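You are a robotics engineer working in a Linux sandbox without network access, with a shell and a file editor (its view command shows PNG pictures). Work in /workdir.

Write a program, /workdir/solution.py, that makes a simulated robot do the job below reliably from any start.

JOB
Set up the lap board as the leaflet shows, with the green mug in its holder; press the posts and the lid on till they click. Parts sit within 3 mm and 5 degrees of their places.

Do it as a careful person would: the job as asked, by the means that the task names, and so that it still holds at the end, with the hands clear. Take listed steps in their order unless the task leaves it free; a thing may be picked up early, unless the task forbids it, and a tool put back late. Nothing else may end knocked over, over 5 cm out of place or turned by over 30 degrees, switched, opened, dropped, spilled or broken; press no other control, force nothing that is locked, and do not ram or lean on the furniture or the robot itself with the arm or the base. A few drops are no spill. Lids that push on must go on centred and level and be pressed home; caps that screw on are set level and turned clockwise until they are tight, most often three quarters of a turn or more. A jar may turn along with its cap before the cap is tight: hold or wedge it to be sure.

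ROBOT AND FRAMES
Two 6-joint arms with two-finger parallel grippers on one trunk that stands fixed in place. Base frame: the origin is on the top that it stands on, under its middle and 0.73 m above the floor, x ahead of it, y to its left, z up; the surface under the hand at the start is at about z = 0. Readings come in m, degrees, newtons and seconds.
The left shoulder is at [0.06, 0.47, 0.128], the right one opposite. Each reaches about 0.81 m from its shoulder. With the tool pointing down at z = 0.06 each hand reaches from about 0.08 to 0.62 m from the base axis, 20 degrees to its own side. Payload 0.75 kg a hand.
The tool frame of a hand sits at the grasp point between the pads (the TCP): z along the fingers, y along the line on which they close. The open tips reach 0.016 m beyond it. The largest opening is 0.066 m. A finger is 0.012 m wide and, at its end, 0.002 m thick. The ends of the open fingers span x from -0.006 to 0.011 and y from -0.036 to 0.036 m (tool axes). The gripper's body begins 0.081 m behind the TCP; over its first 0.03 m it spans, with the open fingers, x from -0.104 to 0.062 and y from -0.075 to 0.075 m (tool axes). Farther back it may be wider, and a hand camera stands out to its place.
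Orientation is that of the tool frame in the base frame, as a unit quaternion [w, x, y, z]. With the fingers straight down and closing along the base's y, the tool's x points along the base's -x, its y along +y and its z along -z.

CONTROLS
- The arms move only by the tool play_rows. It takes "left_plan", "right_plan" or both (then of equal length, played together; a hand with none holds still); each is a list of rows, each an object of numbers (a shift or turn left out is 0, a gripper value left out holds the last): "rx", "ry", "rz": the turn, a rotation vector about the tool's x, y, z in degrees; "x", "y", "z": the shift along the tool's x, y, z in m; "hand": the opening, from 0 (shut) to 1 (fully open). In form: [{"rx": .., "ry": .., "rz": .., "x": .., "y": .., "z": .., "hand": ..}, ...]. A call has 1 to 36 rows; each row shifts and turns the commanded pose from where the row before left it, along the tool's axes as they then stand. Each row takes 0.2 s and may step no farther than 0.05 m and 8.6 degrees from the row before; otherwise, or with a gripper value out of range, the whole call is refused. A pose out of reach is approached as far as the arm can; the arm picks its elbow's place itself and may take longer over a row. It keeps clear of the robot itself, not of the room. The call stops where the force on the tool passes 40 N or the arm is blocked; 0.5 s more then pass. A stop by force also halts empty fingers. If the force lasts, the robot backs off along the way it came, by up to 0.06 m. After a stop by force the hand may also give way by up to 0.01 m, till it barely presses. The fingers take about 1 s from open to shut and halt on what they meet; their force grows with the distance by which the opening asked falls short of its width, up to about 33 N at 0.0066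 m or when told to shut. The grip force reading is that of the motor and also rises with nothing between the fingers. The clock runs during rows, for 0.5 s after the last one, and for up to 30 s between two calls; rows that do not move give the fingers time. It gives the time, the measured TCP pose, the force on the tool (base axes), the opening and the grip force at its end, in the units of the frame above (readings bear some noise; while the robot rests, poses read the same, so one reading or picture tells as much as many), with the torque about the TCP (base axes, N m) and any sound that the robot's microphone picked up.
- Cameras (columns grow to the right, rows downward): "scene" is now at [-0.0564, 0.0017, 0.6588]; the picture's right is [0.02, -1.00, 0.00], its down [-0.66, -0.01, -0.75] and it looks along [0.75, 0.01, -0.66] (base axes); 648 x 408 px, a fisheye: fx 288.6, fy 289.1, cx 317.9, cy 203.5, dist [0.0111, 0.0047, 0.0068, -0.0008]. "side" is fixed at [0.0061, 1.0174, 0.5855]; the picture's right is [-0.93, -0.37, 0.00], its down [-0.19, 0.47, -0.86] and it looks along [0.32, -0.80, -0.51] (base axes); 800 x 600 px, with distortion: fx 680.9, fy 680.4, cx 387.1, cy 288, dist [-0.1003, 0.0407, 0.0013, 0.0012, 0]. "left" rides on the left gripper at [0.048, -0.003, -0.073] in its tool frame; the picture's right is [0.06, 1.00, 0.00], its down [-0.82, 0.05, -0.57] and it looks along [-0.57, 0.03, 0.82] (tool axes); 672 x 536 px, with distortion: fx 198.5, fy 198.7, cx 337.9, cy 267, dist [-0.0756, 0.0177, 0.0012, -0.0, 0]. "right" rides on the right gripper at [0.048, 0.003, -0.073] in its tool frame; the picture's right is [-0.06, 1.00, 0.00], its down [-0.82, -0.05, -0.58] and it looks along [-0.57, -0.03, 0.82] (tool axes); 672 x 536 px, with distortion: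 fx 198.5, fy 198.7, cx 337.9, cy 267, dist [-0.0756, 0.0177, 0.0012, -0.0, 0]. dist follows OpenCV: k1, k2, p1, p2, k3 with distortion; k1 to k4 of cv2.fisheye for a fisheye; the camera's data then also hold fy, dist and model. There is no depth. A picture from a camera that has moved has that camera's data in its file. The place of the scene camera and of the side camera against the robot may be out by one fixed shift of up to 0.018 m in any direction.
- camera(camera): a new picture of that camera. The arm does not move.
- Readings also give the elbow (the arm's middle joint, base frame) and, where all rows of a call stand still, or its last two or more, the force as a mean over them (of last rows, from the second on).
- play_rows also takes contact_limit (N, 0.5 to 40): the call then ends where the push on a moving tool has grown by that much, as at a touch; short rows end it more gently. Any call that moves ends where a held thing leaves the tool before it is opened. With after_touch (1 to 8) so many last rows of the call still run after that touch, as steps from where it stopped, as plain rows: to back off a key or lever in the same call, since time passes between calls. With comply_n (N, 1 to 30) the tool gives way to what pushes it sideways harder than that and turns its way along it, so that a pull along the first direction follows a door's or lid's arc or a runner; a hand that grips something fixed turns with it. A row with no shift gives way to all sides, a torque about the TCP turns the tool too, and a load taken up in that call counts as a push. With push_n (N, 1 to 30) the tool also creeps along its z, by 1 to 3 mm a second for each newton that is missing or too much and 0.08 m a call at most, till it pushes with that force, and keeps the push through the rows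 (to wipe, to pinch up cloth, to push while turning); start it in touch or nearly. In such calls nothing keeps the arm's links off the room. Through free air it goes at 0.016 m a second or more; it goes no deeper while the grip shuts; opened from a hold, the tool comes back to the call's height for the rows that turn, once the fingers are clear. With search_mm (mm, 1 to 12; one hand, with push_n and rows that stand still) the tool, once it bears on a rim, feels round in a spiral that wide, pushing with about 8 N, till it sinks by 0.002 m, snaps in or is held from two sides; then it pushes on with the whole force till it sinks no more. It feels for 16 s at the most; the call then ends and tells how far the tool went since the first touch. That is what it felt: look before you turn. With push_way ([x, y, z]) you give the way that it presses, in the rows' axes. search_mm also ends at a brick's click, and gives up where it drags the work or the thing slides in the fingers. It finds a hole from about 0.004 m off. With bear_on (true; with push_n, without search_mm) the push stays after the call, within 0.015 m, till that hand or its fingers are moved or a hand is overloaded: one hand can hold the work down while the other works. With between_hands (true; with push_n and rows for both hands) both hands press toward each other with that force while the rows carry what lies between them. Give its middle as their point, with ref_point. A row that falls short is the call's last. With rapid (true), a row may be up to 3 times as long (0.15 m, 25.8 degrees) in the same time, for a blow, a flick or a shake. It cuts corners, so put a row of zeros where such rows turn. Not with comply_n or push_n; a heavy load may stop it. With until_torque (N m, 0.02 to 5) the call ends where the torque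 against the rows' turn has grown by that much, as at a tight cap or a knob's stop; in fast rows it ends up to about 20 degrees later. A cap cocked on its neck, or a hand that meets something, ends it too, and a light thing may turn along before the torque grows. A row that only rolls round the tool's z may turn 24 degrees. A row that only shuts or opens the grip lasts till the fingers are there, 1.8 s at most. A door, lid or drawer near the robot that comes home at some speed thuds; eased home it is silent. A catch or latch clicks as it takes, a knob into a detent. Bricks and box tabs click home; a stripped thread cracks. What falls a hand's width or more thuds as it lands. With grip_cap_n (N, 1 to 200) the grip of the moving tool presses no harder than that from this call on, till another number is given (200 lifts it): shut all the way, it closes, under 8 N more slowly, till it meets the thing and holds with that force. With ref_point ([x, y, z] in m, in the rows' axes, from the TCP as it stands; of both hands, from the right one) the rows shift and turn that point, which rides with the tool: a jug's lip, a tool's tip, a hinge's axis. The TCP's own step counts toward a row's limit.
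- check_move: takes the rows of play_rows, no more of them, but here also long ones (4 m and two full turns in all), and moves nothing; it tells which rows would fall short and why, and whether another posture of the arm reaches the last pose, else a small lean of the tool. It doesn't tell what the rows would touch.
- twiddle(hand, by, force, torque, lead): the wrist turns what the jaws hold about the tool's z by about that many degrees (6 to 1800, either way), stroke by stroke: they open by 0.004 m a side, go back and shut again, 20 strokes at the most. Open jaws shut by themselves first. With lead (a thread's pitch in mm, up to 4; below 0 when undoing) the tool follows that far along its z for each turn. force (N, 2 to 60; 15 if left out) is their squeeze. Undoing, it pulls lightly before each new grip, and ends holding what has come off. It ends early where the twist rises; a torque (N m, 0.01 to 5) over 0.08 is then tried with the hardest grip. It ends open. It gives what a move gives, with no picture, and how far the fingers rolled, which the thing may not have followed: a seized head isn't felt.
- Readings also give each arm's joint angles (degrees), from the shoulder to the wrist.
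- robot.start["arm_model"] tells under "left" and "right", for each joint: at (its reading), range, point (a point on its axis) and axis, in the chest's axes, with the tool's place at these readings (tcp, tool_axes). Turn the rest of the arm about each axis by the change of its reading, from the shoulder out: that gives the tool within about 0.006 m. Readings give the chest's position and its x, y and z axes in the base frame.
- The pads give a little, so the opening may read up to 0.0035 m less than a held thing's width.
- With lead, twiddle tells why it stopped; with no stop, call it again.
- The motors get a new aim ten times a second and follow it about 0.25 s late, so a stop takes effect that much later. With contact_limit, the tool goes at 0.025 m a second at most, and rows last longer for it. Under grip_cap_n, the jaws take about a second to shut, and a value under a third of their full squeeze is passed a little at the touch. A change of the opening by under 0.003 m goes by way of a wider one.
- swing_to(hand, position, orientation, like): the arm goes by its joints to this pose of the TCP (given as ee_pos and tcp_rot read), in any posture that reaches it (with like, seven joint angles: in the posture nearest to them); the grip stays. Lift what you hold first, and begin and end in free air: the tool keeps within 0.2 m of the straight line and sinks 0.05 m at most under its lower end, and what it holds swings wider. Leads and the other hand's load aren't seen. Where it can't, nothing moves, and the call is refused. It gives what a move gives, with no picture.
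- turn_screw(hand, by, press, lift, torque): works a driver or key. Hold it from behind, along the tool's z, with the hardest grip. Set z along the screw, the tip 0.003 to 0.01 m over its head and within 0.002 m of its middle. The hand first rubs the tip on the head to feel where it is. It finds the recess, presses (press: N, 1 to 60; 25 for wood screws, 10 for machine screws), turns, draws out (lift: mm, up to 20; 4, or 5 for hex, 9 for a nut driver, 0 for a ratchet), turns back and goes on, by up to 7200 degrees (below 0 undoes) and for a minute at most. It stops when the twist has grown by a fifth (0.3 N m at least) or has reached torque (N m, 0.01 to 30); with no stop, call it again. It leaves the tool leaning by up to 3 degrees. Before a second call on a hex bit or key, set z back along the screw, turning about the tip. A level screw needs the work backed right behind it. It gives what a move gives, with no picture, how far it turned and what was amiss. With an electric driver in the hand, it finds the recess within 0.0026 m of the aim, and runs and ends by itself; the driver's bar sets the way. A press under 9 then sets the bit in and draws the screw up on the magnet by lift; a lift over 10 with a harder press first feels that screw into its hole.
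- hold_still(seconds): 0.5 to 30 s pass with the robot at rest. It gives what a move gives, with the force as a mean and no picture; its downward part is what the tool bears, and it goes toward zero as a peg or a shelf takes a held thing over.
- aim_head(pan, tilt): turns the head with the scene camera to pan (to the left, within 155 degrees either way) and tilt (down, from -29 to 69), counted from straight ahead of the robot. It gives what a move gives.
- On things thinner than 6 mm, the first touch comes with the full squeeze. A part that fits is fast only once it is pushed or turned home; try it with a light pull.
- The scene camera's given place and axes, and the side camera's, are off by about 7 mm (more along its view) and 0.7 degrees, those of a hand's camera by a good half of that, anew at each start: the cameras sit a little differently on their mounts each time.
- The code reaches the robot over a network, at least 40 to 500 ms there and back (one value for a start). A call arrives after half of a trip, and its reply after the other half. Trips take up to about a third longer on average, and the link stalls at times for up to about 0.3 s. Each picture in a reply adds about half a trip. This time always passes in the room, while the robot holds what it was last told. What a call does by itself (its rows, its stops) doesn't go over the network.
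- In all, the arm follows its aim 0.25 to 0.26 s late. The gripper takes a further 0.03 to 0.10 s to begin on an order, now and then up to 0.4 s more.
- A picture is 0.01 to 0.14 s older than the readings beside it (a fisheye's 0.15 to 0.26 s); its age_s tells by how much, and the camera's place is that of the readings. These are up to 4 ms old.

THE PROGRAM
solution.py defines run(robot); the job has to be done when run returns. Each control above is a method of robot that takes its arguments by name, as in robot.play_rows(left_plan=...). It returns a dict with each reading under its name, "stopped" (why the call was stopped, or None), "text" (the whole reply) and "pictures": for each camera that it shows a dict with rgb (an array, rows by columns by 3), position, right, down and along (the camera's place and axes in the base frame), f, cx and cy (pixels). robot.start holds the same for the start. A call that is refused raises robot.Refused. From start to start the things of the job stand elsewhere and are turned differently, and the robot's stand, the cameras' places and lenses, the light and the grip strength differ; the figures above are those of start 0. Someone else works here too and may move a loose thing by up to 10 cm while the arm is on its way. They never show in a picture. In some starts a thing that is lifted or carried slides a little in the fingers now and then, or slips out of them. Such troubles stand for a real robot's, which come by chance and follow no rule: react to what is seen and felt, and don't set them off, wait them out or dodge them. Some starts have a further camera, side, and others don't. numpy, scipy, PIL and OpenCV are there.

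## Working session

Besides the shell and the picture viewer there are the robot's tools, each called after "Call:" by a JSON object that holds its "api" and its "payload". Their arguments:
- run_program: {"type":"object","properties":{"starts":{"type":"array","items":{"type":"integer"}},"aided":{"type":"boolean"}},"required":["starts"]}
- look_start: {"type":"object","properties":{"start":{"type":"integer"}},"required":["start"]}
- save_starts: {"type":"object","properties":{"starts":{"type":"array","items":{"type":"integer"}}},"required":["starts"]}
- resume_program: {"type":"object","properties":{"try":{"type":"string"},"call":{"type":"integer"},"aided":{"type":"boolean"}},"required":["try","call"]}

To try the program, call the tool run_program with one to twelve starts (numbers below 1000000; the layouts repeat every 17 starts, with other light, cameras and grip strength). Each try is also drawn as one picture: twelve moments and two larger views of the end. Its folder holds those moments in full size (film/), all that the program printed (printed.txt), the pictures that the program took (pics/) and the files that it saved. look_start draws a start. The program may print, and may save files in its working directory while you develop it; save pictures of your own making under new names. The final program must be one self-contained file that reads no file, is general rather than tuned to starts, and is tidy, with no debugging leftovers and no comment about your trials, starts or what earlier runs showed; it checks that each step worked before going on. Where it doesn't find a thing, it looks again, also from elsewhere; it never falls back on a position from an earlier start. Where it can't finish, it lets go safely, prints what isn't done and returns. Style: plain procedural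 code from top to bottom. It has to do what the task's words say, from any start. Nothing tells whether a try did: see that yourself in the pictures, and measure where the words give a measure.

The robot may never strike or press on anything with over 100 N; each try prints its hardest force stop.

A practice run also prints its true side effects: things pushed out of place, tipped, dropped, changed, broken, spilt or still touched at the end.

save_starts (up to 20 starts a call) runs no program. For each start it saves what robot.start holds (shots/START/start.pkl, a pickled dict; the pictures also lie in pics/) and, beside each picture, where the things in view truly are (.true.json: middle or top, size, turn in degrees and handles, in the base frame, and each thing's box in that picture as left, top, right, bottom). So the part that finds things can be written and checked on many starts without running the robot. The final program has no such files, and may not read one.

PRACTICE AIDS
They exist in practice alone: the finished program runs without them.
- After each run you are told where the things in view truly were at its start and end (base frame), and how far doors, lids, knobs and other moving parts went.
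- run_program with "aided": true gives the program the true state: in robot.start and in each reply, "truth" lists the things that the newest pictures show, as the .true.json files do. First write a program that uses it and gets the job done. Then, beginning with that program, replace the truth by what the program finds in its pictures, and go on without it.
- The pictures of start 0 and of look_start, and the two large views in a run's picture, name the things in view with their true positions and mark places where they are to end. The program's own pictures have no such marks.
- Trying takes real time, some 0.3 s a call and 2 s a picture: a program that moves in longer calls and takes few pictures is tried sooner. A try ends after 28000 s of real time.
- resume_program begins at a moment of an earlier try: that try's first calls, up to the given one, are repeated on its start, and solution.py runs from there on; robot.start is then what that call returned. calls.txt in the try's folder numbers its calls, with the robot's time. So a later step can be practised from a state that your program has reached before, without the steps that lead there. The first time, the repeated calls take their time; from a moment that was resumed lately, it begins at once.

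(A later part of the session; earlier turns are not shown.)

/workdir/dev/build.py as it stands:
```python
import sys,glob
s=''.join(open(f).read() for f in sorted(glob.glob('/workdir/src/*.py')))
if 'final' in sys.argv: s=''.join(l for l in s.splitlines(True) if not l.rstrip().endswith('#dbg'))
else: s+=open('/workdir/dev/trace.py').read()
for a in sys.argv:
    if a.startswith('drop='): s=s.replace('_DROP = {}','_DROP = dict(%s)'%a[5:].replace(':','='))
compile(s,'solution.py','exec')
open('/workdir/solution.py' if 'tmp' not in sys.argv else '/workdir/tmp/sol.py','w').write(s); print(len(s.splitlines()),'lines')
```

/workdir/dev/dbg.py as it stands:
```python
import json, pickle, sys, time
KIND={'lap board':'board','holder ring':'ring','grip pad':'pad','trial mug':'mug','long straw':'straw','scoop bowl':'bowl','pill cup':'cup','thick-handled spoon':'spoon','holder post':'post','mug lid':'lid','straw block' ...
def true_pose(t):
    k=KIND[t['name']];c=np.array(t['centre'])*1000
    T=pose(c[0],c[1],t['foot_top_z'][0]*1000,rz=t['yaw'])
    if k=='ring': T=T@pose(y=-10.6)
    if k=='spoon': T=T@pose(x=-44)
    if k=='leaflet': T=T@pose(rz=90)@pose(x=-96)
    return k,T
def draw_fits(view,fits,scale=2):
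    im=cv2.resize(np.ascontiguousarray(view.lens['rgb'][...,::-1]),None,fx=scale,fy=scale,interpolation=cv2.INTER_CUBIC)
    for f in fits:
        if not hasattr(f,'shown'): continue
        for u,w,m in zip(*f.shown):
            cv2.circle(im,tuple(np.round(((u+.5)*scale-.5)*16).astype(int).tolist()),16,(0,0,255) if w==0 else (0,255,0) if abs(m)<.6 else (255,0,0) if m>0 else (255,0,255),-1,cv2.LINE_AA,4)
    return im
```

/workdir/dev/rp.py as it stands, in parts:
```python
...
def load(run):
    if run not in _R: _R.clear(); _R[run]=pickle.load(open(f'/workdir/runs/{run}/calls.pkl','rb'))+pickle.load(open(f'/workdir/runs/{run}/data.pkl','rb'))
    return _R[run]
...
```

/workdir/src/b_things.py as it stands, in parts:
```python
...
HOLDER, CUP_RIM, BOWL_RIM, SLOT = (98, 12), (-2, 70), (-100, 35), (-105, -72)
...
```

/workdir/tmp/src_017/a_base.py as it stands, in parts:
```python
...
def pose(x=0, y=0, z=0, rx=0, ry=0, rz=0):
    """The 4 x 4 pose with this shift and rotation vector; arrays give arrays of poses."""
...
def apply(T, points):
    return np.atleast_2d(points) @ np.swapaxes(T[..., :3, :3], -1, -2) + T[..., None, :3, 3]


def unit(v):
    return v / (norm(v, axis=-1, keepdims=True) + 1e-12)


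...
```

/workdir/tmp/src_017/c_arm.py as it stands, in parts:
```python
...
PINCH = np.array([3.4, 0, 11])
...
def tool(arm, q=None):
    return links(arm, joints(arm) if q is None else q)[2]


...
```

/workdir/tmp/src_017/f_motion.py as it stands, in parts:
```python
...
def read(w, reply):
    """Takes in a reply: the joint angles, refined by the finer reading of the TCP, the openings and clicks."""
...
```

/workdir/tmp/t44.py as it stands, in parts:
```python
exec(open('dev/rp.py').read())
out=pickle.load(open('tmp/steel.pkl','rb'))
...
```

```bash
cd /workdir && awk '/PICK .* mug/{f=1} f{print} /PICK .* lid/{exit}' runs/017_start114/log.txt | cut -c1-190 | head -120
```

```text
[235 408] PICK right mug
[235 408] APPROACH right mug
[236 411]    fingers (24,) -> 24.4 0.1
[236 411]    plan right mug cost 5.8 tilt 30 [ -0. -39. 110.]
[237 414]     move r 9 at [ 394.4 -443.3  157.8] miss [ 0.4  1.1 -2.2] [ 0.22  0.35  0.09 -0.08 -0.24  0.27] F [ 0.5 -0.6  1.3] open 24.4
[239 415] LOOK right v239
[239 415]   fit block share 0.98 n 106 moved [-2.6  1.  -0.9 -0.   0.1  0.9] ERR [-1.2 -3.5 -1.4] yaw -0.4 tilt 0.1/0 z [0.0, 0.045]
[239 415]   fit straw share 0.00 n 106 moved [0. 0. 0. 0. 0. 0.] ERR [ 1.4 -4.6  0. ] yaw 0.0 tilt 0.0/0 z [0.005, 0.195]
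[239 415]   fit mug share 0.85 n 200 moved [ 1.2  1.9 -0.2  0.   0.4  7.1] ERR [-0.9 -3.8 -0.7] yaw 0.0 tilt 0.4/0 z [0.0, 0.125]
[240 418]     move r 3 at [ 395.1 -442.9  136.6] miss [-0.1 -0.4 -0.4] [-0.17  0.07 -0.03  0.25  0.1  -0.08] F [1.3 0.3 0.7] open 24.4
[240 418]    settle 0 miss [-0.1 -0.4 -0.4] [ 0.2  0.2 -0.2] bias [ 0.21  0.54 -0.06 -0.12 -0.11  0.32]
[241 419]     move r 4 at [ 395.1 -442.6  110.4] miss [-0.1 -0.1  0.4] [-0.06  0.01 -0.16  0.11  0.32 -0.53] F [0.6 0.9 1.7] open 24.4
[243 420] LOOK right v243
[243 420]   fit mug share 0.80 n 154 moved [-4.5 -0.2  0.5 -0.1  0.3  1. ] ERR [-1.2 -3.7 -0. ] yaw 0.0 tilt 0.3/0 z [0.0, 0.125]
[244 422]     move r 2 at [ 391.8 -443.3  112.2] miss [ 0.6 -0.5  2.3] [-0.05 -0.27 -0.14 -0.16  0.09  0.42] F [ 2.5 -0.6  0.1] open 24.4
[245 424]     move r 2 at [ 390.2 -442.9  107.9] miss [-0.7 -0.1 -2.3] [ 0.15  0.26  0.14 -0.47 -0.08  0.11] F [ 0.5 -0.6  1.3] open 24.4
[246 425]     move r 2 at [ 390.4 -442.3  112. ] miss [-0.3  0.4  2.2] [ 0.05 -0.47  0.08  0.09 -0.03 -0.03] F [ 0.1  1.4 -2. ] open 24.4
[247 426]     move r 2 at [ 390.5 -442.9  109.1] miss [-0.2 -0.3 -1.1] [-0.1   0.18  0.01  0.17  0.03 -0.44] F [-0.9 -0.3 -0.3] open 24.4
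[247 426]    settle 4 miss [-0.2 -0.2 -0.9] [-0.1  0.1  0.2] bias [ 0.21  0.44 -0.09 -0.22  0.01  0.15]
[248 428]    fingers (0,) -> 3.1 31.1
[249 430]     move r 8 at [ 389.4 -443.6  158.2] miss [-1.2  0.2  0.2] [-0.05 -0.21  0.12  0.19  0.17 -0.16] F [ 0.9  0.2 -2.6] open 3.1
[251 431] LOOK right v251
[251 431]   fit mug share 0.88 n 127 moved [-0.5 -0.7 -0.  -5.1 -0.6  2.1] ERR [-0.8 -3.8 -0.3] yaw 0.0 tilt 4.5/5 z [0.049, 0.184]
[251 431]   fit mug share 0.90 n 133 moved [ 1.8 -0.9 -1.5 -3.9 -0.8  2.5] ERR [-0.9 -3.8 -0.3] yaw 0.0 tilt 4.6/5 z [0.049, 0.184]
[251 431] PLACE right board
[251 431] TROUBLE place the mug does not go into its place
[251 431] CLEAR_HAND left
[252 434] PARK left
[252 434] CLEAR_HAND right
[254 438]     move r 9 at [ 390.8 -444.5  282.3] miss [ 0.7 -0.6 -1.6] [-0.06  0.17  0.14 -0.08 -0.18  0.26] F [-2.1 -1.3 -2.4] open 3.1
[254 438] PLACE right
[255 443]     move r 10 at [ 375.2 -486.1  128.7] miss [2.4 0.3 0.1] [ 0.15  0.45 -0.36  0.06 -0.16 -0.35] F [0.  1.5 1.3] open 3.1
[257 444] LOOK right v257
[257 444]   fit mug share 0.84 n 128 moved [ 0.1 -0.1 -0.   0.  -0.   0.3] ERR [-1.6 -3.9 -0.6] yaw 0.0 tilt 0.1/1 z [0.019, 0.145]
[257 444]   fit mug share 0.82 n 129 moved [ 0.4 -0.2 -0.1  0.1 -0.   0.7] ERR [-1.6 -3.9 -0.6] yaw 0.0 tilt 0.1/1 z [0.019, 0.145]
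[258 446]     move r 2 at [ 373.2 -486.9  115.5] miss [ 0.1 -0.8 -1.5] [-0.24  0.15  0.24  0.41 -0.37 -0.85] F [ 1.  -0.1  1. ] open 3.1
[258 446]    settle 1 miss [ 0.1 -1.  -0.2] [-0.1  0.1  0.2] bias [ 0.14  0.64 -0.04 -0.02 -0.18 -0.24]
[260 448] LOOK right v260
[260 448]   fit mug share 0.77 n 127 moved [-0.2  0.2 -0.   0.1 -0.1 -0.1] ERR [-0.9 -3.2 -0.2] yaw 0.0 tilt 0.5/0 z [0.006, 0.132]
[260 448]   fit mug share 0.77 n 129 moved [ 0.6  0.1 -0.4  0.6 -0.1  0.9] ERR [-1.  -3.2 -0.3] yaw 0.0 tilt 0.4/0 z [0.006, 0.132]
[261 449]     move r 2 at [ 372.2 -486.4  112.5] miss [-0.6  0.1 -0.3] [ 0.03 -0.14  0.21 -0.02 -0.16  0.14] F [-0.6 -1.8  0.1] open 3.1
[261 449]    settle 1 miss [-0.4 -0.1 -0.1] [-0.1  0.  -0.1] bias [ 0.15  0.59  0.03 -0.02 -0.23 -0.18]
[261 449] SEAT right
[262 451]     move r 2 at [ 372.6 -486.5  108.9] miss [-0.1 -0.1  0.4] [-0.01  0.02 -0.18 -0.19  0.32  0.1 ] F [0.1 0.7 1. ] open 3.1
[263 452]     press 3 2 miss [-0.8 -0.6  0. ] [-0.1  0.2  0.2] F [ 1.7 -0.2  0.3] open 3.1 clicked False
[264 453]     press 0 1 miss [-0.8  0.3  0. ] [0.  0.1 0.1] F [ 1.4  0.1 -0.9] open 3.1 clicked False
[264 453] RELEASE right
[265 454]    fingers (21,) -> 21.0 0.0
[266 456]     move r 7 at [ 371.9 -488.8  151.6] miss [-0.4 -1.5  2.8] [ 0.03 -0.4  -0.23 -0.75  0.26  1.11] F [ 0.4 -0.2 -1.2] open 21.0
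[266 456] PARK right
[267 459]     move r 8 at [ 259.2 -466.9  362.2] miss [-3.8  2.6  0. ] [ 0.37 -0.95  0.66  0.36 -0.21  0.26] F [-0.7 -1.6 -2. ] open 21.0
[267 459] PARK left
[267 459] PARK right
[267 459] SURVEY
[269 460] LOOK scene v269
[269 460]   fit leaflet share 0.85 n 197 moved [-0.9  0.2  2.6 -0.4  0.3 -0.1] 
[269 460]   fit board share 0.92 n 229 moved [ 0.3  0.  -0.3  0.1  0.1  0. ] ERR [ 2.9 -3.1  0.7] yaw 0.5 tilt 0.1/0 z [0.0, 0.028]
[269 460]   fit block share 0.98 n 54 moved [ 3.4 -1.5 -0.3 -0.   0.  -0.3] ERR [ 2.2 -5.  -0.8] yaw -0.7 tilt 0.0/0 z [0.0, 0.045]
[269 460]   fit bowl share 0.99 n 77 moved [ 2.7  2.  -1.2  0.   0.   1.6] ERR [ 5.4 -0.9 -1.4] yaw 0.0 tilt 0.0/0 z [0.0, 0.046]
[269 460]   fit mug share 0.93 n 86 moved [ 3.5  0.6 -0.8 -0.   0.   1.2] ERR [ 1.2 -4.5 -1.2] yaw 0.0 tilt 0.4/0 z [0.0, 0.125]
[269 460]   fit ring share 0.98 n 133 moved [ 1.1 -0.4  1.1  0.   0.  -0.4] ERR [-15.1  -3.4   1.1] yaw 0.1 tilt 0.0/0 z [0.076, 0.092]
[269 460]   fit pad share 0.85 n 13 moved [ 0.2 -0.6  0.  -0.   0.   0.1] ERR [ 2.9 -3.4 -0.5] yaw 0.0 tilt 0.0/0 z [0.018, 0.029]
[269 460]   fit cup share 1.00 n 31 moved [ 1.9  0.5 -0.6  0.   0.  -0.2] ERR [ 6.2 -1.  -0.6] yaw 0.0 tilt 0.0/0 z [0.0, 0.038]
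[269 460]   fit straw share 1.00 n 60 moved [ 0.1  0.2 -0.1  0.3 -0.2  0.6] ERR [ 1.3 -4.8 -0.1] yaw 0.0 tilt 0.3/0 z [0.005, 0.195]
[269 460]   fit lid share 1.00 n 72 moved [ 2.  -5.   0.2  0.   0.  -1. ] ERR [ 2.3 -4.7 -0.3] yaw 0.0 tilt 0.0/0 z [0.0, 0.031]
[269 460]   fit spoon share 1.00 n 69 moved [-0. -0. -0.  0. -0.  0.] ERR [ 2.6 -4.5 -1. ] yaw 0.0 tilt 0.0/0 z [0.0, 0.025]
[269 460]   fit post share 0.99 n 17 moved [2.1 0.  0.  0.  0.  0.2] ERR [ 4.1 -3.5 -0.5] yaw 0.0 tilt 0.0/0 z [0.018, 0.097]
[269 460]   fit post share 0.00 n 0 moved [ 0. -0.  0.  0.  0. -0.] ERR [ 2.6 -3.  -0.5] yaw 0.0 tilt 0.0/0 z [0.018, 0.097]
[269 460]   fit post share 0.00 n 0 moved [0. 0. 0. 0. 0. 0.] ERR [ 2.6 -3.3 -0.5] yaw 0.0 tilt 0.0/0 z [0.018, 0.097]
[269 460] PICK right mug
[269 460] APPROACH right mug
[270 463]    fingers (24,) -> 24.1 0.1
[270 463]    plan right mug cost 5.8 tilt 30 [ -7.  38. 110.]
[271 466]     move r 8 at [ 339.9 -416.7  163.8] miss [ 0.7 -0.3  3.7] [ 0.19 -0.33 -0.41 -0.52  0.22  0.61] F [ 1.5 -1.2  1.2] open 24.1
[273 467] LOOK right v273
[273 467]   fit mug share 0.93 n 200 moved [ 1.1  1.2 -0.5  0.2  0.3  0.1] ERR [-1.4 -3.8 -1.1] yaw 0.0 tilt 0.6/0 z [0.0, 0.125]
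[274 469]     move r 4 at [ 341.8 -415.3  134.4] miss [ 1.5 -0.  -2.8] [ 0.09  0.73 -0.04 -0.14 -0.39  0.02] F [-0.5  0.2  2.2] open 24.1
[275 471]     move r 2 at [ 340.1 -414.8  137.3] miss [-0.4  0.5  0.3] [ 0.04 -0.1   0.03  0.1   0.07 -0.13] F [1.5 0.8 0.2] open 24.1
[275 471]    settle 1 miss [-0.2  0.5 -0. ] [0.  0.  0.1] bias [ 0.41  0.22  0.03 -0.36 -0.25  0.43]
[276 472]     move r 4 at [ 339.8 -415.2  107.7] miss [-0.5  0.1 -2.4] [-0.18  0.38  0.12  0.49 -0.   -0.95] F [0.6 0.9 1.5] open 24.1
[278 474] LOOK right v278
[278 474]   fit mug share 0.91 n 155 moved [ 0.3  0.3 -0.2  0.2  0.2 -0.1] ERR [-1.2 -3.6 -0.9] yaw 0.0 tilt 0.5/0 z [0.0, 0.125]
[279 475]     move r 2 at [ 339.7 -415.4  110.2] miss [-0.8 -0.4  0.4] [-0.11 -0.18  0.    0.    0.29 -0.01] F [ 0.2  0.3 -1.5] open 24.1
[279 475]    settle 1 miss [-0.9 -0.4  0.2] [0.1 0.1 0.1] bias [ 0.3   0.29  0.08 -0.19 -0.15  0.1 ]
[280 477]    fingers (0,) -> 3.5 30.8
[281 479]     move r 8 at [ 339.  -417.8  162.8] miss [-1.1 -1.9  1.7] [-0.05 -0.45 -0.08 -0.66  0.39  0.74] F [-0.1 -1.4 -2.9] open 3.5
[283 481] LOOK right v283
[283 481]   fit mug share 0.85 n 143 moved [0.7 0.7 0.  3.  0.1 1.6] ERR [-0.1 -3.4 -0.6] yaw 0.0 tilt 0.7/1 z [0.052, 0.18]
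[283 481]   fit mug share 0.87 n 137 moved [ 1.6  0.6 -0.3  0.9  0.   1.3] ERR [-0.  -3.4 -0.6] yaw 0.0 tilt 0.7/1 z [0.052, 0.18]
[283 481] PLACE right board
[284 488]     move r 29 at [329.9  96.3 224.7] miss [ 0.1 -1.2  0.9] [-0.13  0.02 -0.27  0.22  0.45 -0.43] F [-3.1 -6.2 -2.7] open 3.5
[286 489] LOOK right v286
[286 489]   fit mug share 0.88 n 136 moved [-0.1  0.2 -0.   0.1 -0.  -0.1] ERR [ 4.2 -3.6  2. ] yaw 0.0 tilt 0.1/1 z [0.111, 0.238]
[286 489]   fit mug share 0.85 n 137 moved [ 0.1  0.2 -0.1  0.1 -0.1 -0.2] ERR [ 4.2 -3.6  2. ] yaw 0.0 tilt 0.1/1 z [0.111, 0.238]
[286 489]   fit board share 0.98 n 118 moved [ 1.5  0.4  0.7 -0.1  0.1  0. ] ERR [ 4.  -3.   1.9] yaw 0.5 tilt 0.2/0 z [0.0, 0.028]
[287 491]     move r 2 at [331.9  99.  210.4] miss [-0.1  0.2 -1.9] [-0.03  0.02  0.31  0.16 -0.21 -0.05] F [-1.6 -3.2 -0.5] open 3.5
[287 491]    settle 1 miss [-0.5  0.2 -0.5] [-0.6  0.4  0.1] bias [ 0.23  0.14  0.06 -0.28  0.07  0.18]
[289 493] LOOK right v289
[289 493]   fit mug share 0.88 n 137 moved [ 0.1  0.  -0.   0.1 -0.1 -0. ] ERR [ 3.6 -3.9  1.5] yaw 0.0 tilt 0.7/0 z [0.097, 0.223]
[289 493]   fit mug share 0.88 n 138 moved [ 0.3  0.  -0.1 -0.1 -0.1 -0.4] ERR [ 3.6 -3.9  1.5] yaw 0.0 tilt 0.7/0 z [0.097, 0.223]
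[289 493]   fit board share 0.98 n 117 moved [-0.2 -0.2  0.1 -0.1  0.1 -0. ] ERR [ 3.9 -3.1  1.3] yaw 0.4 tilt 0.2/0 z [0.0, 0.028]
[290 495]     move r 2 at [332.6  99.3 202.7] miss [ 0.5  0.5 -5.5] [-0.05  0.33  0.35  0.11 -0.26 -0.43] F [3.7 6.7 1.3] open 3.6
[291 496]     move r 2 at [332.1  97.5 205.9] miss [ 0.1 -1.1 -1.5] [-0.06  0.6  -1.04 -0.04  1.1   0.25] F [-1.1 -1.7 -3. ] open 3.6
[292 497]     move r 2 at [332.4  99.5 205.3] miss [ 0.4  0.9 -2.5] [-0.06  0.41 -0.29  0.22  0.02 -0.3 ] F [3.8 5.7 0.8] open 3.6
[293 499]     move r 2 at [332.1  98.3 204.8] miss [ 0.1 -0.3 -2.9] [-0.04  0.41 -0.34  0.05  0.43  0.23] F [-0.1  0.3 -2.5] open 3.6
[294 500]     move r 2 at [332.9  99.4 206.8] miss [ 1.   0.9 -0.9] [-0.07  0.09  0.09  0.09 -0.39 -0.25] F [4.1 7.8 1.4] open 3.6
[295 501]     move r 2 at [332.9  99.1 207.7] miss [ 1.1  0.7 -0.1] [-0.07  0.34 -0.56  0.06  0.13 -0.11] F [3.1 5.6 1.3] open 3.6
[296 502]     move r 2 at [332.7  98.9 206.4] miss [ 0.5  0.3 -0.9] [ 0.03 -0.    0.19 -0.18 -0.26  0.22] F [3.5 5.7 1.9] open 3.6
[296 502]    settle 7 miss [ 0.8  0.3 -1.6] [-0.4  0.3 -0.2] bias [ 0.11  0.91 -0.48 -0.17  0.3   0.05]
[296 502] SEAT right
[297 504]     move r 3 at [332.   97.1 196.4] miss [ 0.6 -0.6  0.6] [-0.07  0.07 -0.27 -0.01  0.3   0.04] F [3.6 7.5 1.9] open 3.6
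[298 506]     move r 5 at [331.2  97.6 171.6] miss [-0.2 -0.1  0.9] [-0.03  0.04 -0.24  0.11  0.26 -0.3 ] F [3.5 6.4 0.4] open 3.6
[299 508]     move r 6 at [331.5  96.8 141.3] miss [ 0.1 -0.8  1.5] [-0.04 -0.24  0.14 -0.03  0.06 -0.08] F [2.  4.7 3.5] open 3.6
[300 509]     press 3 2 miss [-0.  -0.4  1.5] [ 0.1 -0.   0. ] F [1.7 3.6 5.1] open 3.6 clicked False
[301 510]     press 0 1 miss [-1.2 -1.2 -0.1] [-0.2  0.2  0.1] F [-0.3  0.2 -0.4] open 3.6 clicked False
[301 510] CENTRE right board
[303 511] LOOK right v303
[303 511]   fit mug share 0.95 n 73 moved [ 0.   0.3 -0.   0.9 -1.7 -0.7] ERR [ 3.8 -2.6  1.6] yaw 0.0 tilt 1.7/1 z [0.029, 0.155]
[303 511]   fit mug share 0.88 n 77 moved [ 0.   0.3  0.1  1.1 -1.7 -0.1] ERR [ 3.8 -2.6  1.4] yaw 0.0 tilt 1.7/1 z [0.029, 0.155]
[303 511]   fit board share 0.99 n 171 moved [-0.4 -0.9 -0.   0.   0.1 -0.1] ERR [ 3.6 -3.7  1.1] yaw 0.3 tilt 0.1/0 z [0.0, 0.028]
```

```bash
cd /workdir && export OMP_NUM_THREADS=1 OPENBLAS_NUM_THREADS=1 && cat tmp/t37.py; cat dev/score.py; python tmp/t37.py 017 | head -60
```

```text
import pickle,sys,glob,numpy as np,re
np.set_printoptions(suppress=True,precision=1,linewidth=200)
for d in sorted(sum([glob.glob(f'/workdir/runs/{p}*') for p in sys.argv[1:]],[])):
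    try: moves,views=pickle.load(open(d+'/data.pkl','rb'))
    except: continue
    last=views[-1]['truth']; P=[t['centre'][:2] for t in last if t['name']=='holder post']
    if len(P)<3: continue
    c=np.mean(P,0)*1000; o={}
    for v in views:
        g={t['name']:np.array(t['centre'])*1000 for t in v['truth']}; held=[a['held'] for a in v['arms']]
        m=g.get('trial mug')
        if m is None or abs(m[2]-92)>3 or np.linalg.norm(m[:2]-c)>8: continue
        l=g.get('mug lid',np.zeros(3))
        o['held' if 'mug' in held else 'lidded' if abs(l[2]-163)<1.5 else 'free']=m[:2]-c
    s=g.get('long straw',np.zeros(3))[:2]-c
    print(d[-12:],*['%s %s %.1f'%(k,x,np.linalg.norm(x)) for k,x in o.items()],'straw',s,'%.1f'%np.linalg.norm(s), '%.1f'%np.linalg.norm(s-o.get('lidded',0)))
"""score.py RUN.. (aided) or, on stdin, lines: start board(x y yaw) pad mug straw bowl cup spoon(x y yaw) 3 posts lid, in mm"""
import sys,pickle,numpy as np
from scipy.optimize import least_squares
H=np.array([98,12.]); L=[H+57*np.array([np.cos(a),np.sin(a)]) for a in np.radians([90,210,330])]
AT=dict(pad=H,mug=H,straw=H,bowl=(-100,35),cup=(-2,70),spoon=(-60,-72),lid=H)
Z=dict(pad=24,mug=92,straw=128,bowl=41,cup=37,spoon=31,lid=163,ring=84,post=58,board=14)
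K={'lap board':'board','holder ring':'ring','grip pad':'pad','trial mug':'mug','long straw':'straw','scoop bowl':'bowl','pill cup':'cup','thick-handled spoon':'spoon','holder post':'post','mug lid':'lid'}
def loc(b,p): c,s=np.cos(np.radians(b[2])),np.sin(np.radians(b[2])); d=np.subtract(p[:2],b[:2]); return np.array([c*d[0]+s*d[1],c*d[1]-s*d[0]])
def score(tag,b0,P,posts,extra=''):
    b=least_squares(lambda b:np.concatenate([b-b0]+[min((loc(b,p)-l for l in L),key=np.linalg.norm) for p in posts]),b0).x
    e={k:loc(b,P[k])-AT[k] for k in AT if k in P}; pe=max(min(np.linalg.norm(loc(b,p)-l) for l in L) for p in posts)
    print(tag,' '.join('%s %.1f'%(k,np.hypot(*v)) for k,v in e.items()),'posts(%d) %.1f'%(len(posts),pe),'spoon',e['spoon'].round(1),'yaw %.0f'%((P['spoon'][2]-b[2]+180)%360-180),extra)
for run in sys.argv[1:]:
    moves,views=pickle.load(open(f'/workdir/runs/{run}/data.pkl','rb')); P={};posts=[];ex=''
    for v in views[::-1]:
        for t in v['truth']:
            k=K.get(t['name']); p=[*np.multiply(t['centre'][:2],1000),t['yaw']]
            if not k or k in P or k=='post' and (abs(t['centre'][2]-.058)>.004 or any(np.hypot(p[0]-q[0],p[1]-q[1])<20 for q in posts) or v is not views[-1]): continue
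            if k=='post': posts.append(p)
            else: P[k]=p
            if t['tilt']>1 or abs(t['centre'][2]*1000-Z[k])>1.1: ex+=' %s tilt %d z %+d'%(k,t['tilt'],t['centre'][2]*1000-Z[k])
    score(run,np.array(P['board']),P,posts,ex)
if len(sys.argv)==1:
    for l in sys.stdin:
        v=list(map(float,l.split())); P=dict(pad=v[4:6],mug=v[6:8],straw=v[8:10],bowl=v[10:12],cup=v[12:14],spoon=v[14:17],lid=v[23:25])
        score(int(v[0]),np.array(v[1:4]),P,[v[17:19],v[19:21],v[21:23]])
017_start103 held [ 0.  -1.3] 1.3 free [ 0.  -1.3] 1.3 lidded [ 0.  -1.3] 1.3 straw [ 1.  -1.3] 1.7 1.0
017_start112 held [ 0. -1.] 1.0 free [-1. -0.] 1.0 lidded [-1. -1.] 1.4 straw [ 0. -1.] 1.0 1.0
017_start113 held [-1.  -0.7] 1.2 free [-1.  -1.7] 1.9 lidded [-2.  -1.7] 2.6 straw [-2.  -1.7] 2.6 0.0
017_start114 held [-0.7 -1.3] 1.5 free [-1.7 -1.3] 2.1 lidded [-1.7 -1.3] 2.1 straw [-0.7 -1.3] 1.5 1.0
017_start115 held [-1.  -0.7] 1.2 free [-0.  -1.7] 1.7 lidded [-0.  -1.7] 1.7 straw [-1.  -2.7] 2.8 1.4
017_start116 held [-0.3  0.3] 0.5 free [-0.3 -0.7] 0.7 lidded [-0.3  0.3] 0.5 straw [0.7 1.3] 1.5 1.4
017_start117 held [-1.   0.3] 1.1 free [-1.   0.3] 1.1 lidded [ 0.  -0.7] 0.7 straw [-1.  -1.7] 1.9 1.4
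017_start118 held [-1.   0.3] 1.1 free [-1.  -0.7] 1.2 lidded [0.  0.3] 0.3 straw [0.  1.3] 1.3 1.0
017_start119 held [-1.  -0.3] 1.1 free [-1.  -1.3] 1.7 lidded [-2.  -1.3] 2.4 straw [-2.  -1.3] 2.4 0.0
017_start120 held [-0.7 -0.7] 0.9 free [-0.7 -0.7] 0.9 lidded [-0.7  0.3] 0.7 straw [-0.7  0.3] 0.7 0.0
017_start121 held [-0.7 -0.7] 0.9 free [-0.7 -0.7] 0.9 lidded [-0.7 -0.7] 0.9 straw [-0.7 -1.7] 1.8 1.0
017_start122 held [ 0.  -0.7] 0.7 free [ 1.  -0.7] 1.2 lidded [ 2.  -0.7] 2.1 straw [ 1.  -0.7] 1.2 1.0
```

```bash
cd /workdir && cat src/f_motion.py src/c_arm.py
```

```text
# ---------------------------------------------------------------- moving

# For each joint: N mm per degree, and the degrees by which friction holds it back.
STIFFNESS = np.radians([77, 225, 215, 47, 80, 47]) * 1000
STICTION = np.array([0.24, 0.58, 0.44, 0.08, 0.13, 0.27])


def read(w, reply):
    """Takes in a reply: the joint angles, refined by the finer reading of the TCP, the openings and clicks."""
    for arm in w.arms:
        side = SIDES[arm.name]
        q = np.delete(reply[arm.name + '_joint angles'], 2) * [-side, 1, 1, -side, 1, -side]
        slopes = jacobian(arm, q, [0, 0, 0])[:3]
        miss = apply(arm.stand, np.multiply(reply[arm.name + '_ee_pos'], 1000))[0] - tool(arm, q)[:3, 3]
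        arm.reading = q + slopes.T @ np.linalg.solve(slopes @ slopes.T + 3 * np.eye(3), miss)
        arm.opening = reply[arm.name + '_opening'] * 1000
        arm.force = np.array(reply[arm.name + '_ft_force'])
    w.clicked |= 'snap' in reply['text'] or 'click' in reply['text']


def sag(arm, q):
    """How far the arm's weight draws the joints from their command."""
    upper, fore, hand = np.sin(np.radians(np.cumsum(q[[1, 2, 4]]) + [11, 0, 0]))
    return arm.bias + [0, 0.85 * upper + 0.55 * fore + 0.07 * hand, 0.55 * fore + 0.07 * hand, 0, 0.2 * hand, 0]


def guess_command(arm):
    """At the start and after a stop, the command from which rows count is only roughly known."""
    arm.command, arm.anchored = arm.reading - sag(arm, arm.reading), False


def anchor(w, arm):
    """Sets the command to a known pose where the arm is."""
    guess_command(arm)
    T = inv(arm.stand) @ tool(arm, arm.command)
    with suppress(w.robot.Refused):
        read(w, w.robot.swing_to(hand=arm.name, position=(T[:3, 3] / 1000).tolist(),
                                 orientation=np.roll(Rotation.from_matrix(T[:3, :3]).as_quat(), 1).tolist()))
        arm.anchored = True


def send(w, arm, rows, **options):
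    reply = w.robot.play_rows(**{arm.name + '_plan': rows}, **options)
    read(w, reply)
    if reply['stopped'] or 'out of reach' in reply['text']:
        guess_command(arm)
        raise Trouble(reply['stopped'] or 'the %s arm fell short' % arm.name)


def play(w, arm, commands):
    """Takes the command through a list of joint angles."""
    commands = np.vstack([between(arm, a, b, 45) for a, b in zip([arm.command] + commands, commands)])
    for some in np.array_split(commands, (len(commands) + 35) // 36):
        poses = tool(arm, np.vstack([arm.command, some]))
        steps = unpose(inv(poses[:-1]) @ poses[1:]) / [1000, 1000, 1000, 1, 1, 1]
        send(w, arm, [dict(zip(('x', 'y', 'z', 'rx', 'ry', 'rz'), step)) for step in steps.tolist()])
        arm.command = some[-1]


def follow(w, arm, way, free=True):
    """Moves through a list of joint angles, leading by sag and friction. In free air it learns from the miss."""
    leads = STICTION * np.clip(np.diff([joints(arm), *way], axis=0) / 0.04, -1, 1)
    play(w, arm, [q - arm.offsets - sag(arm, q) + lead for q, lead in zip(way, leads)])
    arm.bias = np.clip(arm.bias + free * 0.35 * np.clip(joints(arm) - way[-1], -1, 1), -2, 2)


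def glide(w, arm, T, step=12, free=True):
    """Moves the tool in a straight line to the pose T, slowing down towards it."""
    now = tool(arm)
    change = unpose(inv(now) @ T)
    count = int(max(norm(change[:3]) / step, norm(change[3:]) / 3)) + 2
    shares = 1 - np.linspace(1, 0, count + 1)[1:] ** 1.5
    follow(w, arm, solve_joints(arm, now @ pose(*np.outer(change, shares))), free)


def travel(w, arm, goal):
    """Moves to the joint angles goal by a clear way."""
    if not arm.anchored and clearance(w, arm, joints(arm), arm.opening, arm.held) > 30:
        anchor(w, arm)
    corners = [joints(arm)] + plan_path(w, arm, goal)
    way = np.vstack([between(arm, a, b, 30 if arm.held else 40) for a, b in zip(corners, corners[1:])])
    follow(w, arm, way)


def settle(w, arm, T, point, tolerance):
    """Nudges the tool until a point of it is where the pose T has it. The wrist alone makes fine corrections."""
    scale = np.array([tolerance, tolerance, 1.6, 1.2, 1.2, 1.5])
    for allowed in [1] * 5 + [1.2, 1.4, 1.6, 1.8, 2, 2.5, 3]:
        q, now = joints(arm), tool(arm)
        miss = np.r_[(apply(T, point) - apply(now, point))[0], unpose(T @ inv(now))[3:]] / scale
        if max(norm(miss[:2]), abs(miss[2:]).max()) < allowed:
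            return
        if arm.force[2] > 13 or norm(arm.force) > 25:
            break
        slopes = jacobian(arm, q, point) / scale[:, None]
        step = np.r_[0, 0, 0, np.linalg.lstsq(slopes[:, 3:], miss, rcond=None)[0]]
        if abs(miss - slopes @ step).max() > 0.8 * allowed:
            step = np.linalg.solve(slopes.T @ slopes + 0.05 * np.eye(6), slopes.T @ miss)
        follow(w, arm, q + np.outer([0.5, 0.9], step))
    raise Trouble('the %s hand does not get to its place' % arm.name)


def press(w, arm, T, point, forces):
    """Bears down on a point of the tool, which is held up at the pose T, with one force (N) after the other."""
    q = solve_joints(arm, T)
    give = np.degrees(jacobian(arm, q, point)[2]) / STIFFNESS
    play(w, arm, [q - arm.offsets - sag(arm, q) - force * give for force in forces])


def set_fingers(w, arm, opening):
    send(w, arm, [{'hand': min(opening / 66, 1)}])


def rise(w, arm, height):
    follow(w, arm, [raised(arm, joints(arm), z) for z in np.linspace(0, height, int(height / 15) + 2)[1:]])


def park(w, arm):
    if abs(joints(arm) - PARKED).max() > 12:
        travel(w, arm, PARKED)


# ---------------------------------------------------------------- the arms' geometry

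SIDES = dict(left=1, right=-1)
LOWEST = np.array([-170, -98, 26, -165, 12, -170])
HIGHEST = np.array([170, 66, 172, 165, 122, 170])
UPPER_ARM, FOREARM, HAND = np.hypot(60, 300), 300, 199.7
PINCH = np.array([3.4, 0, 11])

# Balls (x, y, z, radius) that cover a finger, the rest of the hand, the forearm and the upper arm.
FINGER_BALLS = np.array([(0, 1, 14, 2), (7, 1, 14, 2), (-2, 3.5, 5, 3.5), (8, 3.5, 5, 3.5), (-4, 6.5, -5, 5),
                         (8, 6.5, -5, 5), (-6, 9.5, -17, 8), (9, 9.5, -17, 8), (-7, 18, -36, 15), (7, 18, -36, 15),
                         (3, 29, -42, 18), (2, 24, -64, 23)])
HAND_BALLS = np.array([(x, y, -96, 22) for x in (-15, 15) for y in (-60, -30, 0, 30, 60)]
                      + [(53, 0, -81, 16), (-86, 0, -122, 32), (-45, 0, -132, 22), (0, 0, -135, 35),
                         (0, 0, -168, 38), (0, 0, -200, 38)])
FOREARM_BALLS = np.array([(0, 0, z, 25 if 90 < z < 170 else 45) for z in range(0, 290, 35)])
UPPER_BALLS = np.array([(0, 0, z, 48 if z < 50 or z > 250 else 30) for z in range(300, -1, -50)])

# The arms' bases and the head's pole as rounded boxes, and the zones that the robot won't let its hands into.
FIXTURES = np.array([(60, y, 0, 0, r, 0, top) for y in (470, -470) for r, top in ((108, 12), (74, 85), (62, 170))]
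                    + [(-70, y, 50, 35, 10, 0, 70) for y in (470, -470)]
                    + [(x, 0, 0, 0, r, 0, top) for x, r, top in ((0, 52, 75), (-15, 42, 180), (-65, 60, 560))], float)
KEEP_OUT = np.array([(60, y, 0, 0, 116, 0, 86) for y in (470, -470)]
                    + [(-70, y, 50, 35, 10, 0, 86) for y in (470, -470)])

# The wall behind the table, and the room that things on the tables to either side may take.
BEYOND = np.array([(1240, 0, 500, 2000, 10, 0, 2000)] + [(0, y, 2000, 500, 10, 0, 100) for y in (1220, -1220)])


def shoulder(arm):
    return np.array([60, 470 * SIDES[arm.name], 128])


def links(arm, q):
    """The poses of the upper arm, the forearm and the tool at joint angles q."""
    q = np.moveaxis(np.asarray(q, float), -1, 0)
    upper = arm.stand @ pose(*shoulder(arm), rz=q[0]) @ pose(ry=q[1])
    fore = upper @ pose(60, 0, 300, ry=q[2])
    return upper, fore, fore @ pose(z=FOREARM, rz=q[3]) @ pose(ry=q[4]) @ pose(z=HAND, rz=q[5])


def joints(arm):
    return arm.reading + arm.offsets


def tool(arm, q=None):
    return links(arm, joints(arm) if q is None else q)[2]


def solve_joints(arm, T):
    """The joint angles for tool poses T; a pose out of reach gives a straight elbow."""
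    T = inv(arm.stand) @ T
    x, y, z = np.moveaxis(T[..., :3, 3] - HAND * T[..., :3, 2] - shoulder(arm), -1, 0)
    far = np.clip(np.sqrt(x * x + y * y + z * z), 10, UPPER_ARM + FOREARM - 0.01)
    bend = np.arccos((far ** 2 - UPPER_ARM ** 2 - FOREARM ** 2) / (2 * UPPER_ARM * FOREARM))
    rise = np.arccos((far ** 2 + UPPER_ARM ** 2 - FOREARM ** 2) / (2 * far * UPPER_ARM))
    crook = np.arctan2(60, 300)
    q = np.degrees([np.arctan2(y, x), np.arctan2(np.hypot(x, y), z) - rise - crook, bend + crook])
    M = inv(pose(rz=q[0]) @ pose(ry=q[1] + q[2])) @ T
    wrist = np.degrees([np.arctan2(M[..., 1, 2], M[..., 0, 2]), np.arccos(np.clip(M[..., 2, 2], -1, 1)),
                        np.arctan2(M[..., 2, 1], -M[..., 2, 0])])
    return np.stack([*q, *wrist], -1)


def leeway(arm, q):
    """How far the joints stay inside their ranges."""
    return np.minimum(q - arm.offsets - LOWEST, HIGHEST - q + arm.offsets).min(-1)


def jacobian(arm, q, point):
    """How a point of the tool shifts, and how the tool turns, for a degree of each joint."""
    T, moved = tool(arm, q), tool(arm, q + 0.01 * np.eye(6))
    turns = Rotation.from_matrix(moved[:, :3, :3] @ T[:3, :3].T).as_rotvec(degrees=True)
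    return np.c_[apply(moved, point)[:, 0] - apply(T, point), turns].T / 0.01


def arm_balls(arm, q, opening):
    """The middles and radii of the balls that cover an arm, the fingers' first."""
    finger = FINGER_BALLS + [0, opening / 2, 0, 0]
    groups = np.vstack([finger, finger * [1, -1, 1, 1], HAND_BALLS]), FOREARM_BALLS, UPPER_BALLS
    middles = [apply(T, balls[:, :3]) for T, balls in zip(links(arm, q)[::-1], groups)]
    return np.concatenate(middles, -2), np.vstack(groups)[:, 3]
```

```bash
cd /workdir && export OMP_NUM_THREADS=1 OPENBLAS_NUM_THREADS=1 && cat > tmp/t45.py <<'E'
exec(open('dev/rp.py').read())
rows=[]
for d in sorted(sum([glob.glob(f'/workdir/runs/{p}*') for p in sys.argv[1:]],[])):
    try: moves,views=pickle.load(open(d+'/data.pkl','rb'))
    except: continue
    last=views[-1]['truth']; P=[t['centre'][:2] for t in last if t['name']=='holder post']
    if len(P)<3: continue
    c=np.mean(P,0)*1000; o={}
    for i,v in enumerate(views):
        g={t['name']:np.array(t['centre'])*1000 for t in v['truth']}; held=[a['held'] for a in v['arms']]
        m=g.get('trial mug')
        if m is None or abs(m[2]-92)>3 or np.linalg.norm(m[:2]-c)>8: continue
        l=g.get('mug lid',np.zeros(3))
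        k='held' if 'mug' in held else 'lidded' if abs(l[2]-163)<1.5 else 'free'
        if k=='free' and k in o: continue
        fs=v.get('fits',[]); mf=[f for f in fs if f[0]=='mug']; bf=[f for f in fs if f[0]=='board']
        est=(apply(mf[0][5],[0,0,62.5])-apply(bf[-1][5],[*HOLDER,18]))[0,:2] if mf and bf else np.zeros(2)*np.nan
        o[k]=m[:2]-c,est
        if k=='held':
            a=Record(**{'stand':pose(),**v['arms'][held.index('mug')]}); T=tool(a); u=unit((apply(T,PINCH)[0]-mf[0][5][:3,3])[:2]); x=np.array([-u[1],u[0]]); x*=np.sign(x@T[:2,0]); B=np.array([x,u]); info=a.name[0],'%4.0f'%np.degrees(np.arctan2(u[1],u[0])),'side %+d'%np.sign(u@T[:2,1]),'tilt %3.0f'%(-np.degrees(np.arcsin(T[2,0])))
    if len(o)<3: continue
    r=np.r_[B@o['held'][0],B@o['held'][1],B@o['free'][0],B@o['free'][1],B@o['lidded'][0]]; rows.append(r)
    print(d[-12:],*info,'held true',r[:2].round(1),'est',r[2:4].round(1),'free true',r[4:6].round(1),'est',r[6:8].round(1),'lidded',r[8:].round(1))
print(np.nanmean(rows,0),np.nanstd(rows,0)); rows=np.array(rows); print(np.nanstd(rows[:,:2]-rows[:,2:4],0),np.nanstd(rows[:,4:6]-rows[:,6:8],0))
E
python tmp/t45.py 011 012 013 014 016 017
```

```text
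/011_start11 r  180 side +1 tilt   4 held true [0.7 1. ] est [0.3 0.3] free true [1.7 1. ] est [ 0.6 -0.2] lidded [1.7 1. ]
/011_start14 r  -71 side -1 tilt   0 held true [-0.1 -0.3] est [-0.2  0.5] free true [-0.7  1. ] est [-0.5  0.5] lidded [-1.1  0. ]
/011_start15 r  173 side +1 tilt  -0 held true [ 1.  -0.1] est [ 0.5 -0.1] free true [ 1.  -0.1] est [ 0.7 -0.8] lidded [-0.1 -1. ]
/011_start16 r  172 side +1 tilt  -0 held true [0.8 0.9] est [0.8 0.9] free true [0.8 0.9] est [ 1.1 -0.3] lidded [ 0.7 -0.1]
/011_start21 r  -77 side -1 tilt   6 held true [1.2 2.1] est [0.2 1.4] free true [-0.3  0.4] est [-1.1 -0.9] lidded [-0.3  0.4]
/011_start26 r -158 side +1 tilt   5 held true [ 0.6 -0.5] est [-0.3 -0.1] free true [0.2 0.4] est [ 0.3 -0.4] lidded [-0.2  1.4]
/011_start29 r  -50 side -1 tilt  29 held true [ 1.2 -0.1] est [0.1 0.3] free true [0.4 0.5] est [-0.2  0.9] lidded [ 1.2 -0.1]
/011_start30 r  167 side +1 tilt   1 held true [ 0.4 -1.1] est [ 0.1 -0.3] free true [ 0.4 -1.1] est [ 0.4 -1.4] lidded [0.9 0.8]
/011_start39 l   32 side +1 tilt  19 held true [1.4 0.9] est [0.1 0.8] free true [0.9 1.7] est [-0.   1.1] lidded [0.6 0.4]
/012_start37 r  -71 side -1 tilt   5 held true [-0.6  0.2] est [-0.1  0.2] free true [0.  2.1] est [0.5 1.2] lidded [-0.3  1.2]
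/013_start35 r  167 side +1 tilt   0 held true [0.7 0.2] est [0.8 0.3] free true [0.7 0.2] est [ 1.2 -0.7] lidded [-0.3  0.4]
/013_start40 r  -71 side -1 tilt   1 held true [0.3 0.9] est [-0.4  0. ] free true [0.7 1.9] est [0.2 1.2] lidded [-0.6  1.3]
/013_start43 r -159 side +1 tilt   5 held true [0.4 0.9] est [-0.5  0.1] free true [0.4 0.9] est [ 0.  -0.1] lidded [ 0.7 -0.1]
/014_start35 r  168 side +1 tilt   0 held true [1.4 0.4] est [1.  0.3] free true [ 1.2 -0.6] est [ 1.  -1.4] lidded [ 0.  -1.4]
/014_start40 r  -76 side -1 tilt   1 held true [1.1 0.4] est [ 0.5 -0.3] free true [1.1 0.4] est [0.6 0.3] lidded [0.4 1.6]
/014_start43 r -159 side +1 tilt   5 held true [0.5 0.5] est [0.1 0.8] free true [1.4 0.9] est [0.5 0.6] lidded [-0.1 -0.7]
/014_start44 r -164 side +1 tilt   4 held true [1.  0.3] est [ 0.7 -0.3] free true [1.9 0.6] est [ 1.3 -0.6] lidded [ 1.2 -0.7]
/014_start45 r -179 side +1 tilt   5 held true [0.7 0. ] est [0.6 0.1] free true [0.7 0. ] est [ 0.9 -0.9] lidded [0.7 0. ]
016_start103 r  166 side +1 tilt   0 held true [1.8 0.2] est [1.4 0.4] free true [1.8 0.2] est [ 1.8 -1. ] lidded [ 0.6 -0.5]
016_start109 r  -71 side -1 tilt  -0 held true [ 0.9 -0.3] est [1.2 1.5] free true [ 0. -0.] est [0.9 0.3] lidded [ 0.9 -0.3]
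016_start111 r -148 side +1 tilt  -0 held true [0.9 1. ] est [0.6 1. ] free true [0.9 1. ] est [1.4 0.1] lidded [1.5 0.2]
017_start103 r  168 side +1 tilt  -0 held true [ 1.3 -0.3] est [ 1.2 -0.1] free true [ 1.3 -0.3] est [ 1.7 -1.4] lidded [ 1.3 -0.3]
017_start112 r -160 side +1 tilt   4 held true [0.9 0.3] est [0.1 0.5] free true [-0.3  0.9] est [ 0.4 -0. ] lidded [0.6 1.3]
017_start113 r  179 side +1 tilt   4 held true [0.7 1. ] est [0.2 0.8] free true [1.7 1. ] est [1.1 0.8] lidded [1.7 2. ]
017_start114 r  173 side +1 tilt  28 held true [1.4 0.5] est [ 0.1 -0. ] free true [1.5 1.5] est [0.4 0.4] lidded [1.5 1.5]
017_start115 r  166 side +1 tilt  -0 held true [0.9 0.8] est [1.2 0.5] free true [ 1.6 -0.4] est [ 1.9 -0.7] lidded [ 1.6 -0.4]
017_start116 r  -70 side -1 tilt   1 held true [ 0.2 -0.4] est [ 0.2 -0.4] free true [0.5 0.5] est [ 0.6 -0.4] lidded [ 0.2 -0.4]
017_start117 r  169 side +1 tilt   1 held true [-0.1  1. ] est [0.1 0.4] free true [-0.1  1. ] est [0.6 0. ] lidded [ 0.7 -0.1]
017_start118 r  173 side +1 tilt   0 held true [-0.2  1. ] est [-0.4  0.5] free true [0.8 0.9] est [ 0.1 -0.5] lidded [-0.3  0. ]
017_start119 r -139 side +1 tilt  -1 held true [-0.4  1. ] est [-0.5  0.5] free true [0.3 1.6] est [0.2 0.4] lidded [-0.3  2.4]
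017_start120 r  168 side +1 tilt  -0 held true [0.8 0.5] est [0.8 1. ] free true [0.8 0.5] est [ 1.3 -0.5] lidded [-0.2  0.7]
017_start121 r  -42 side -1 tilt   0 held true [ 0.9 -0.1] est [0.3 0.3] free true [ 0.9 -0.1] est [ 0.8 -0.5] lidded [ 0.9 -0.1]
017_start122 r -166 side +1 tilt   5 held true [0.6 0.2] est [-0.   0.2] free true [ 0.9 -0.8] est [-0.1 -1.6] lidded [ 1.1 -1.8]
[ 0.71  0.4   0.32  0.36  0.77  0.57  0.62 -0.2   0.52  0.26] [0.55 0.62 0.51 0.47 0.65 0.75 0.64 0.78 0.73 0.94]
[0.45 0.55] [0.56 0.44]
```

```bash
cd /workdir && python dev/build.py && awk 'length>120' src/*.py; python -c "import ast;ast.parse(open('solution.py').read())"; df -h /workdir | tail -1
```

```text
1563 lines
/dev/vda        252G  8.0G   74G  10% /
```

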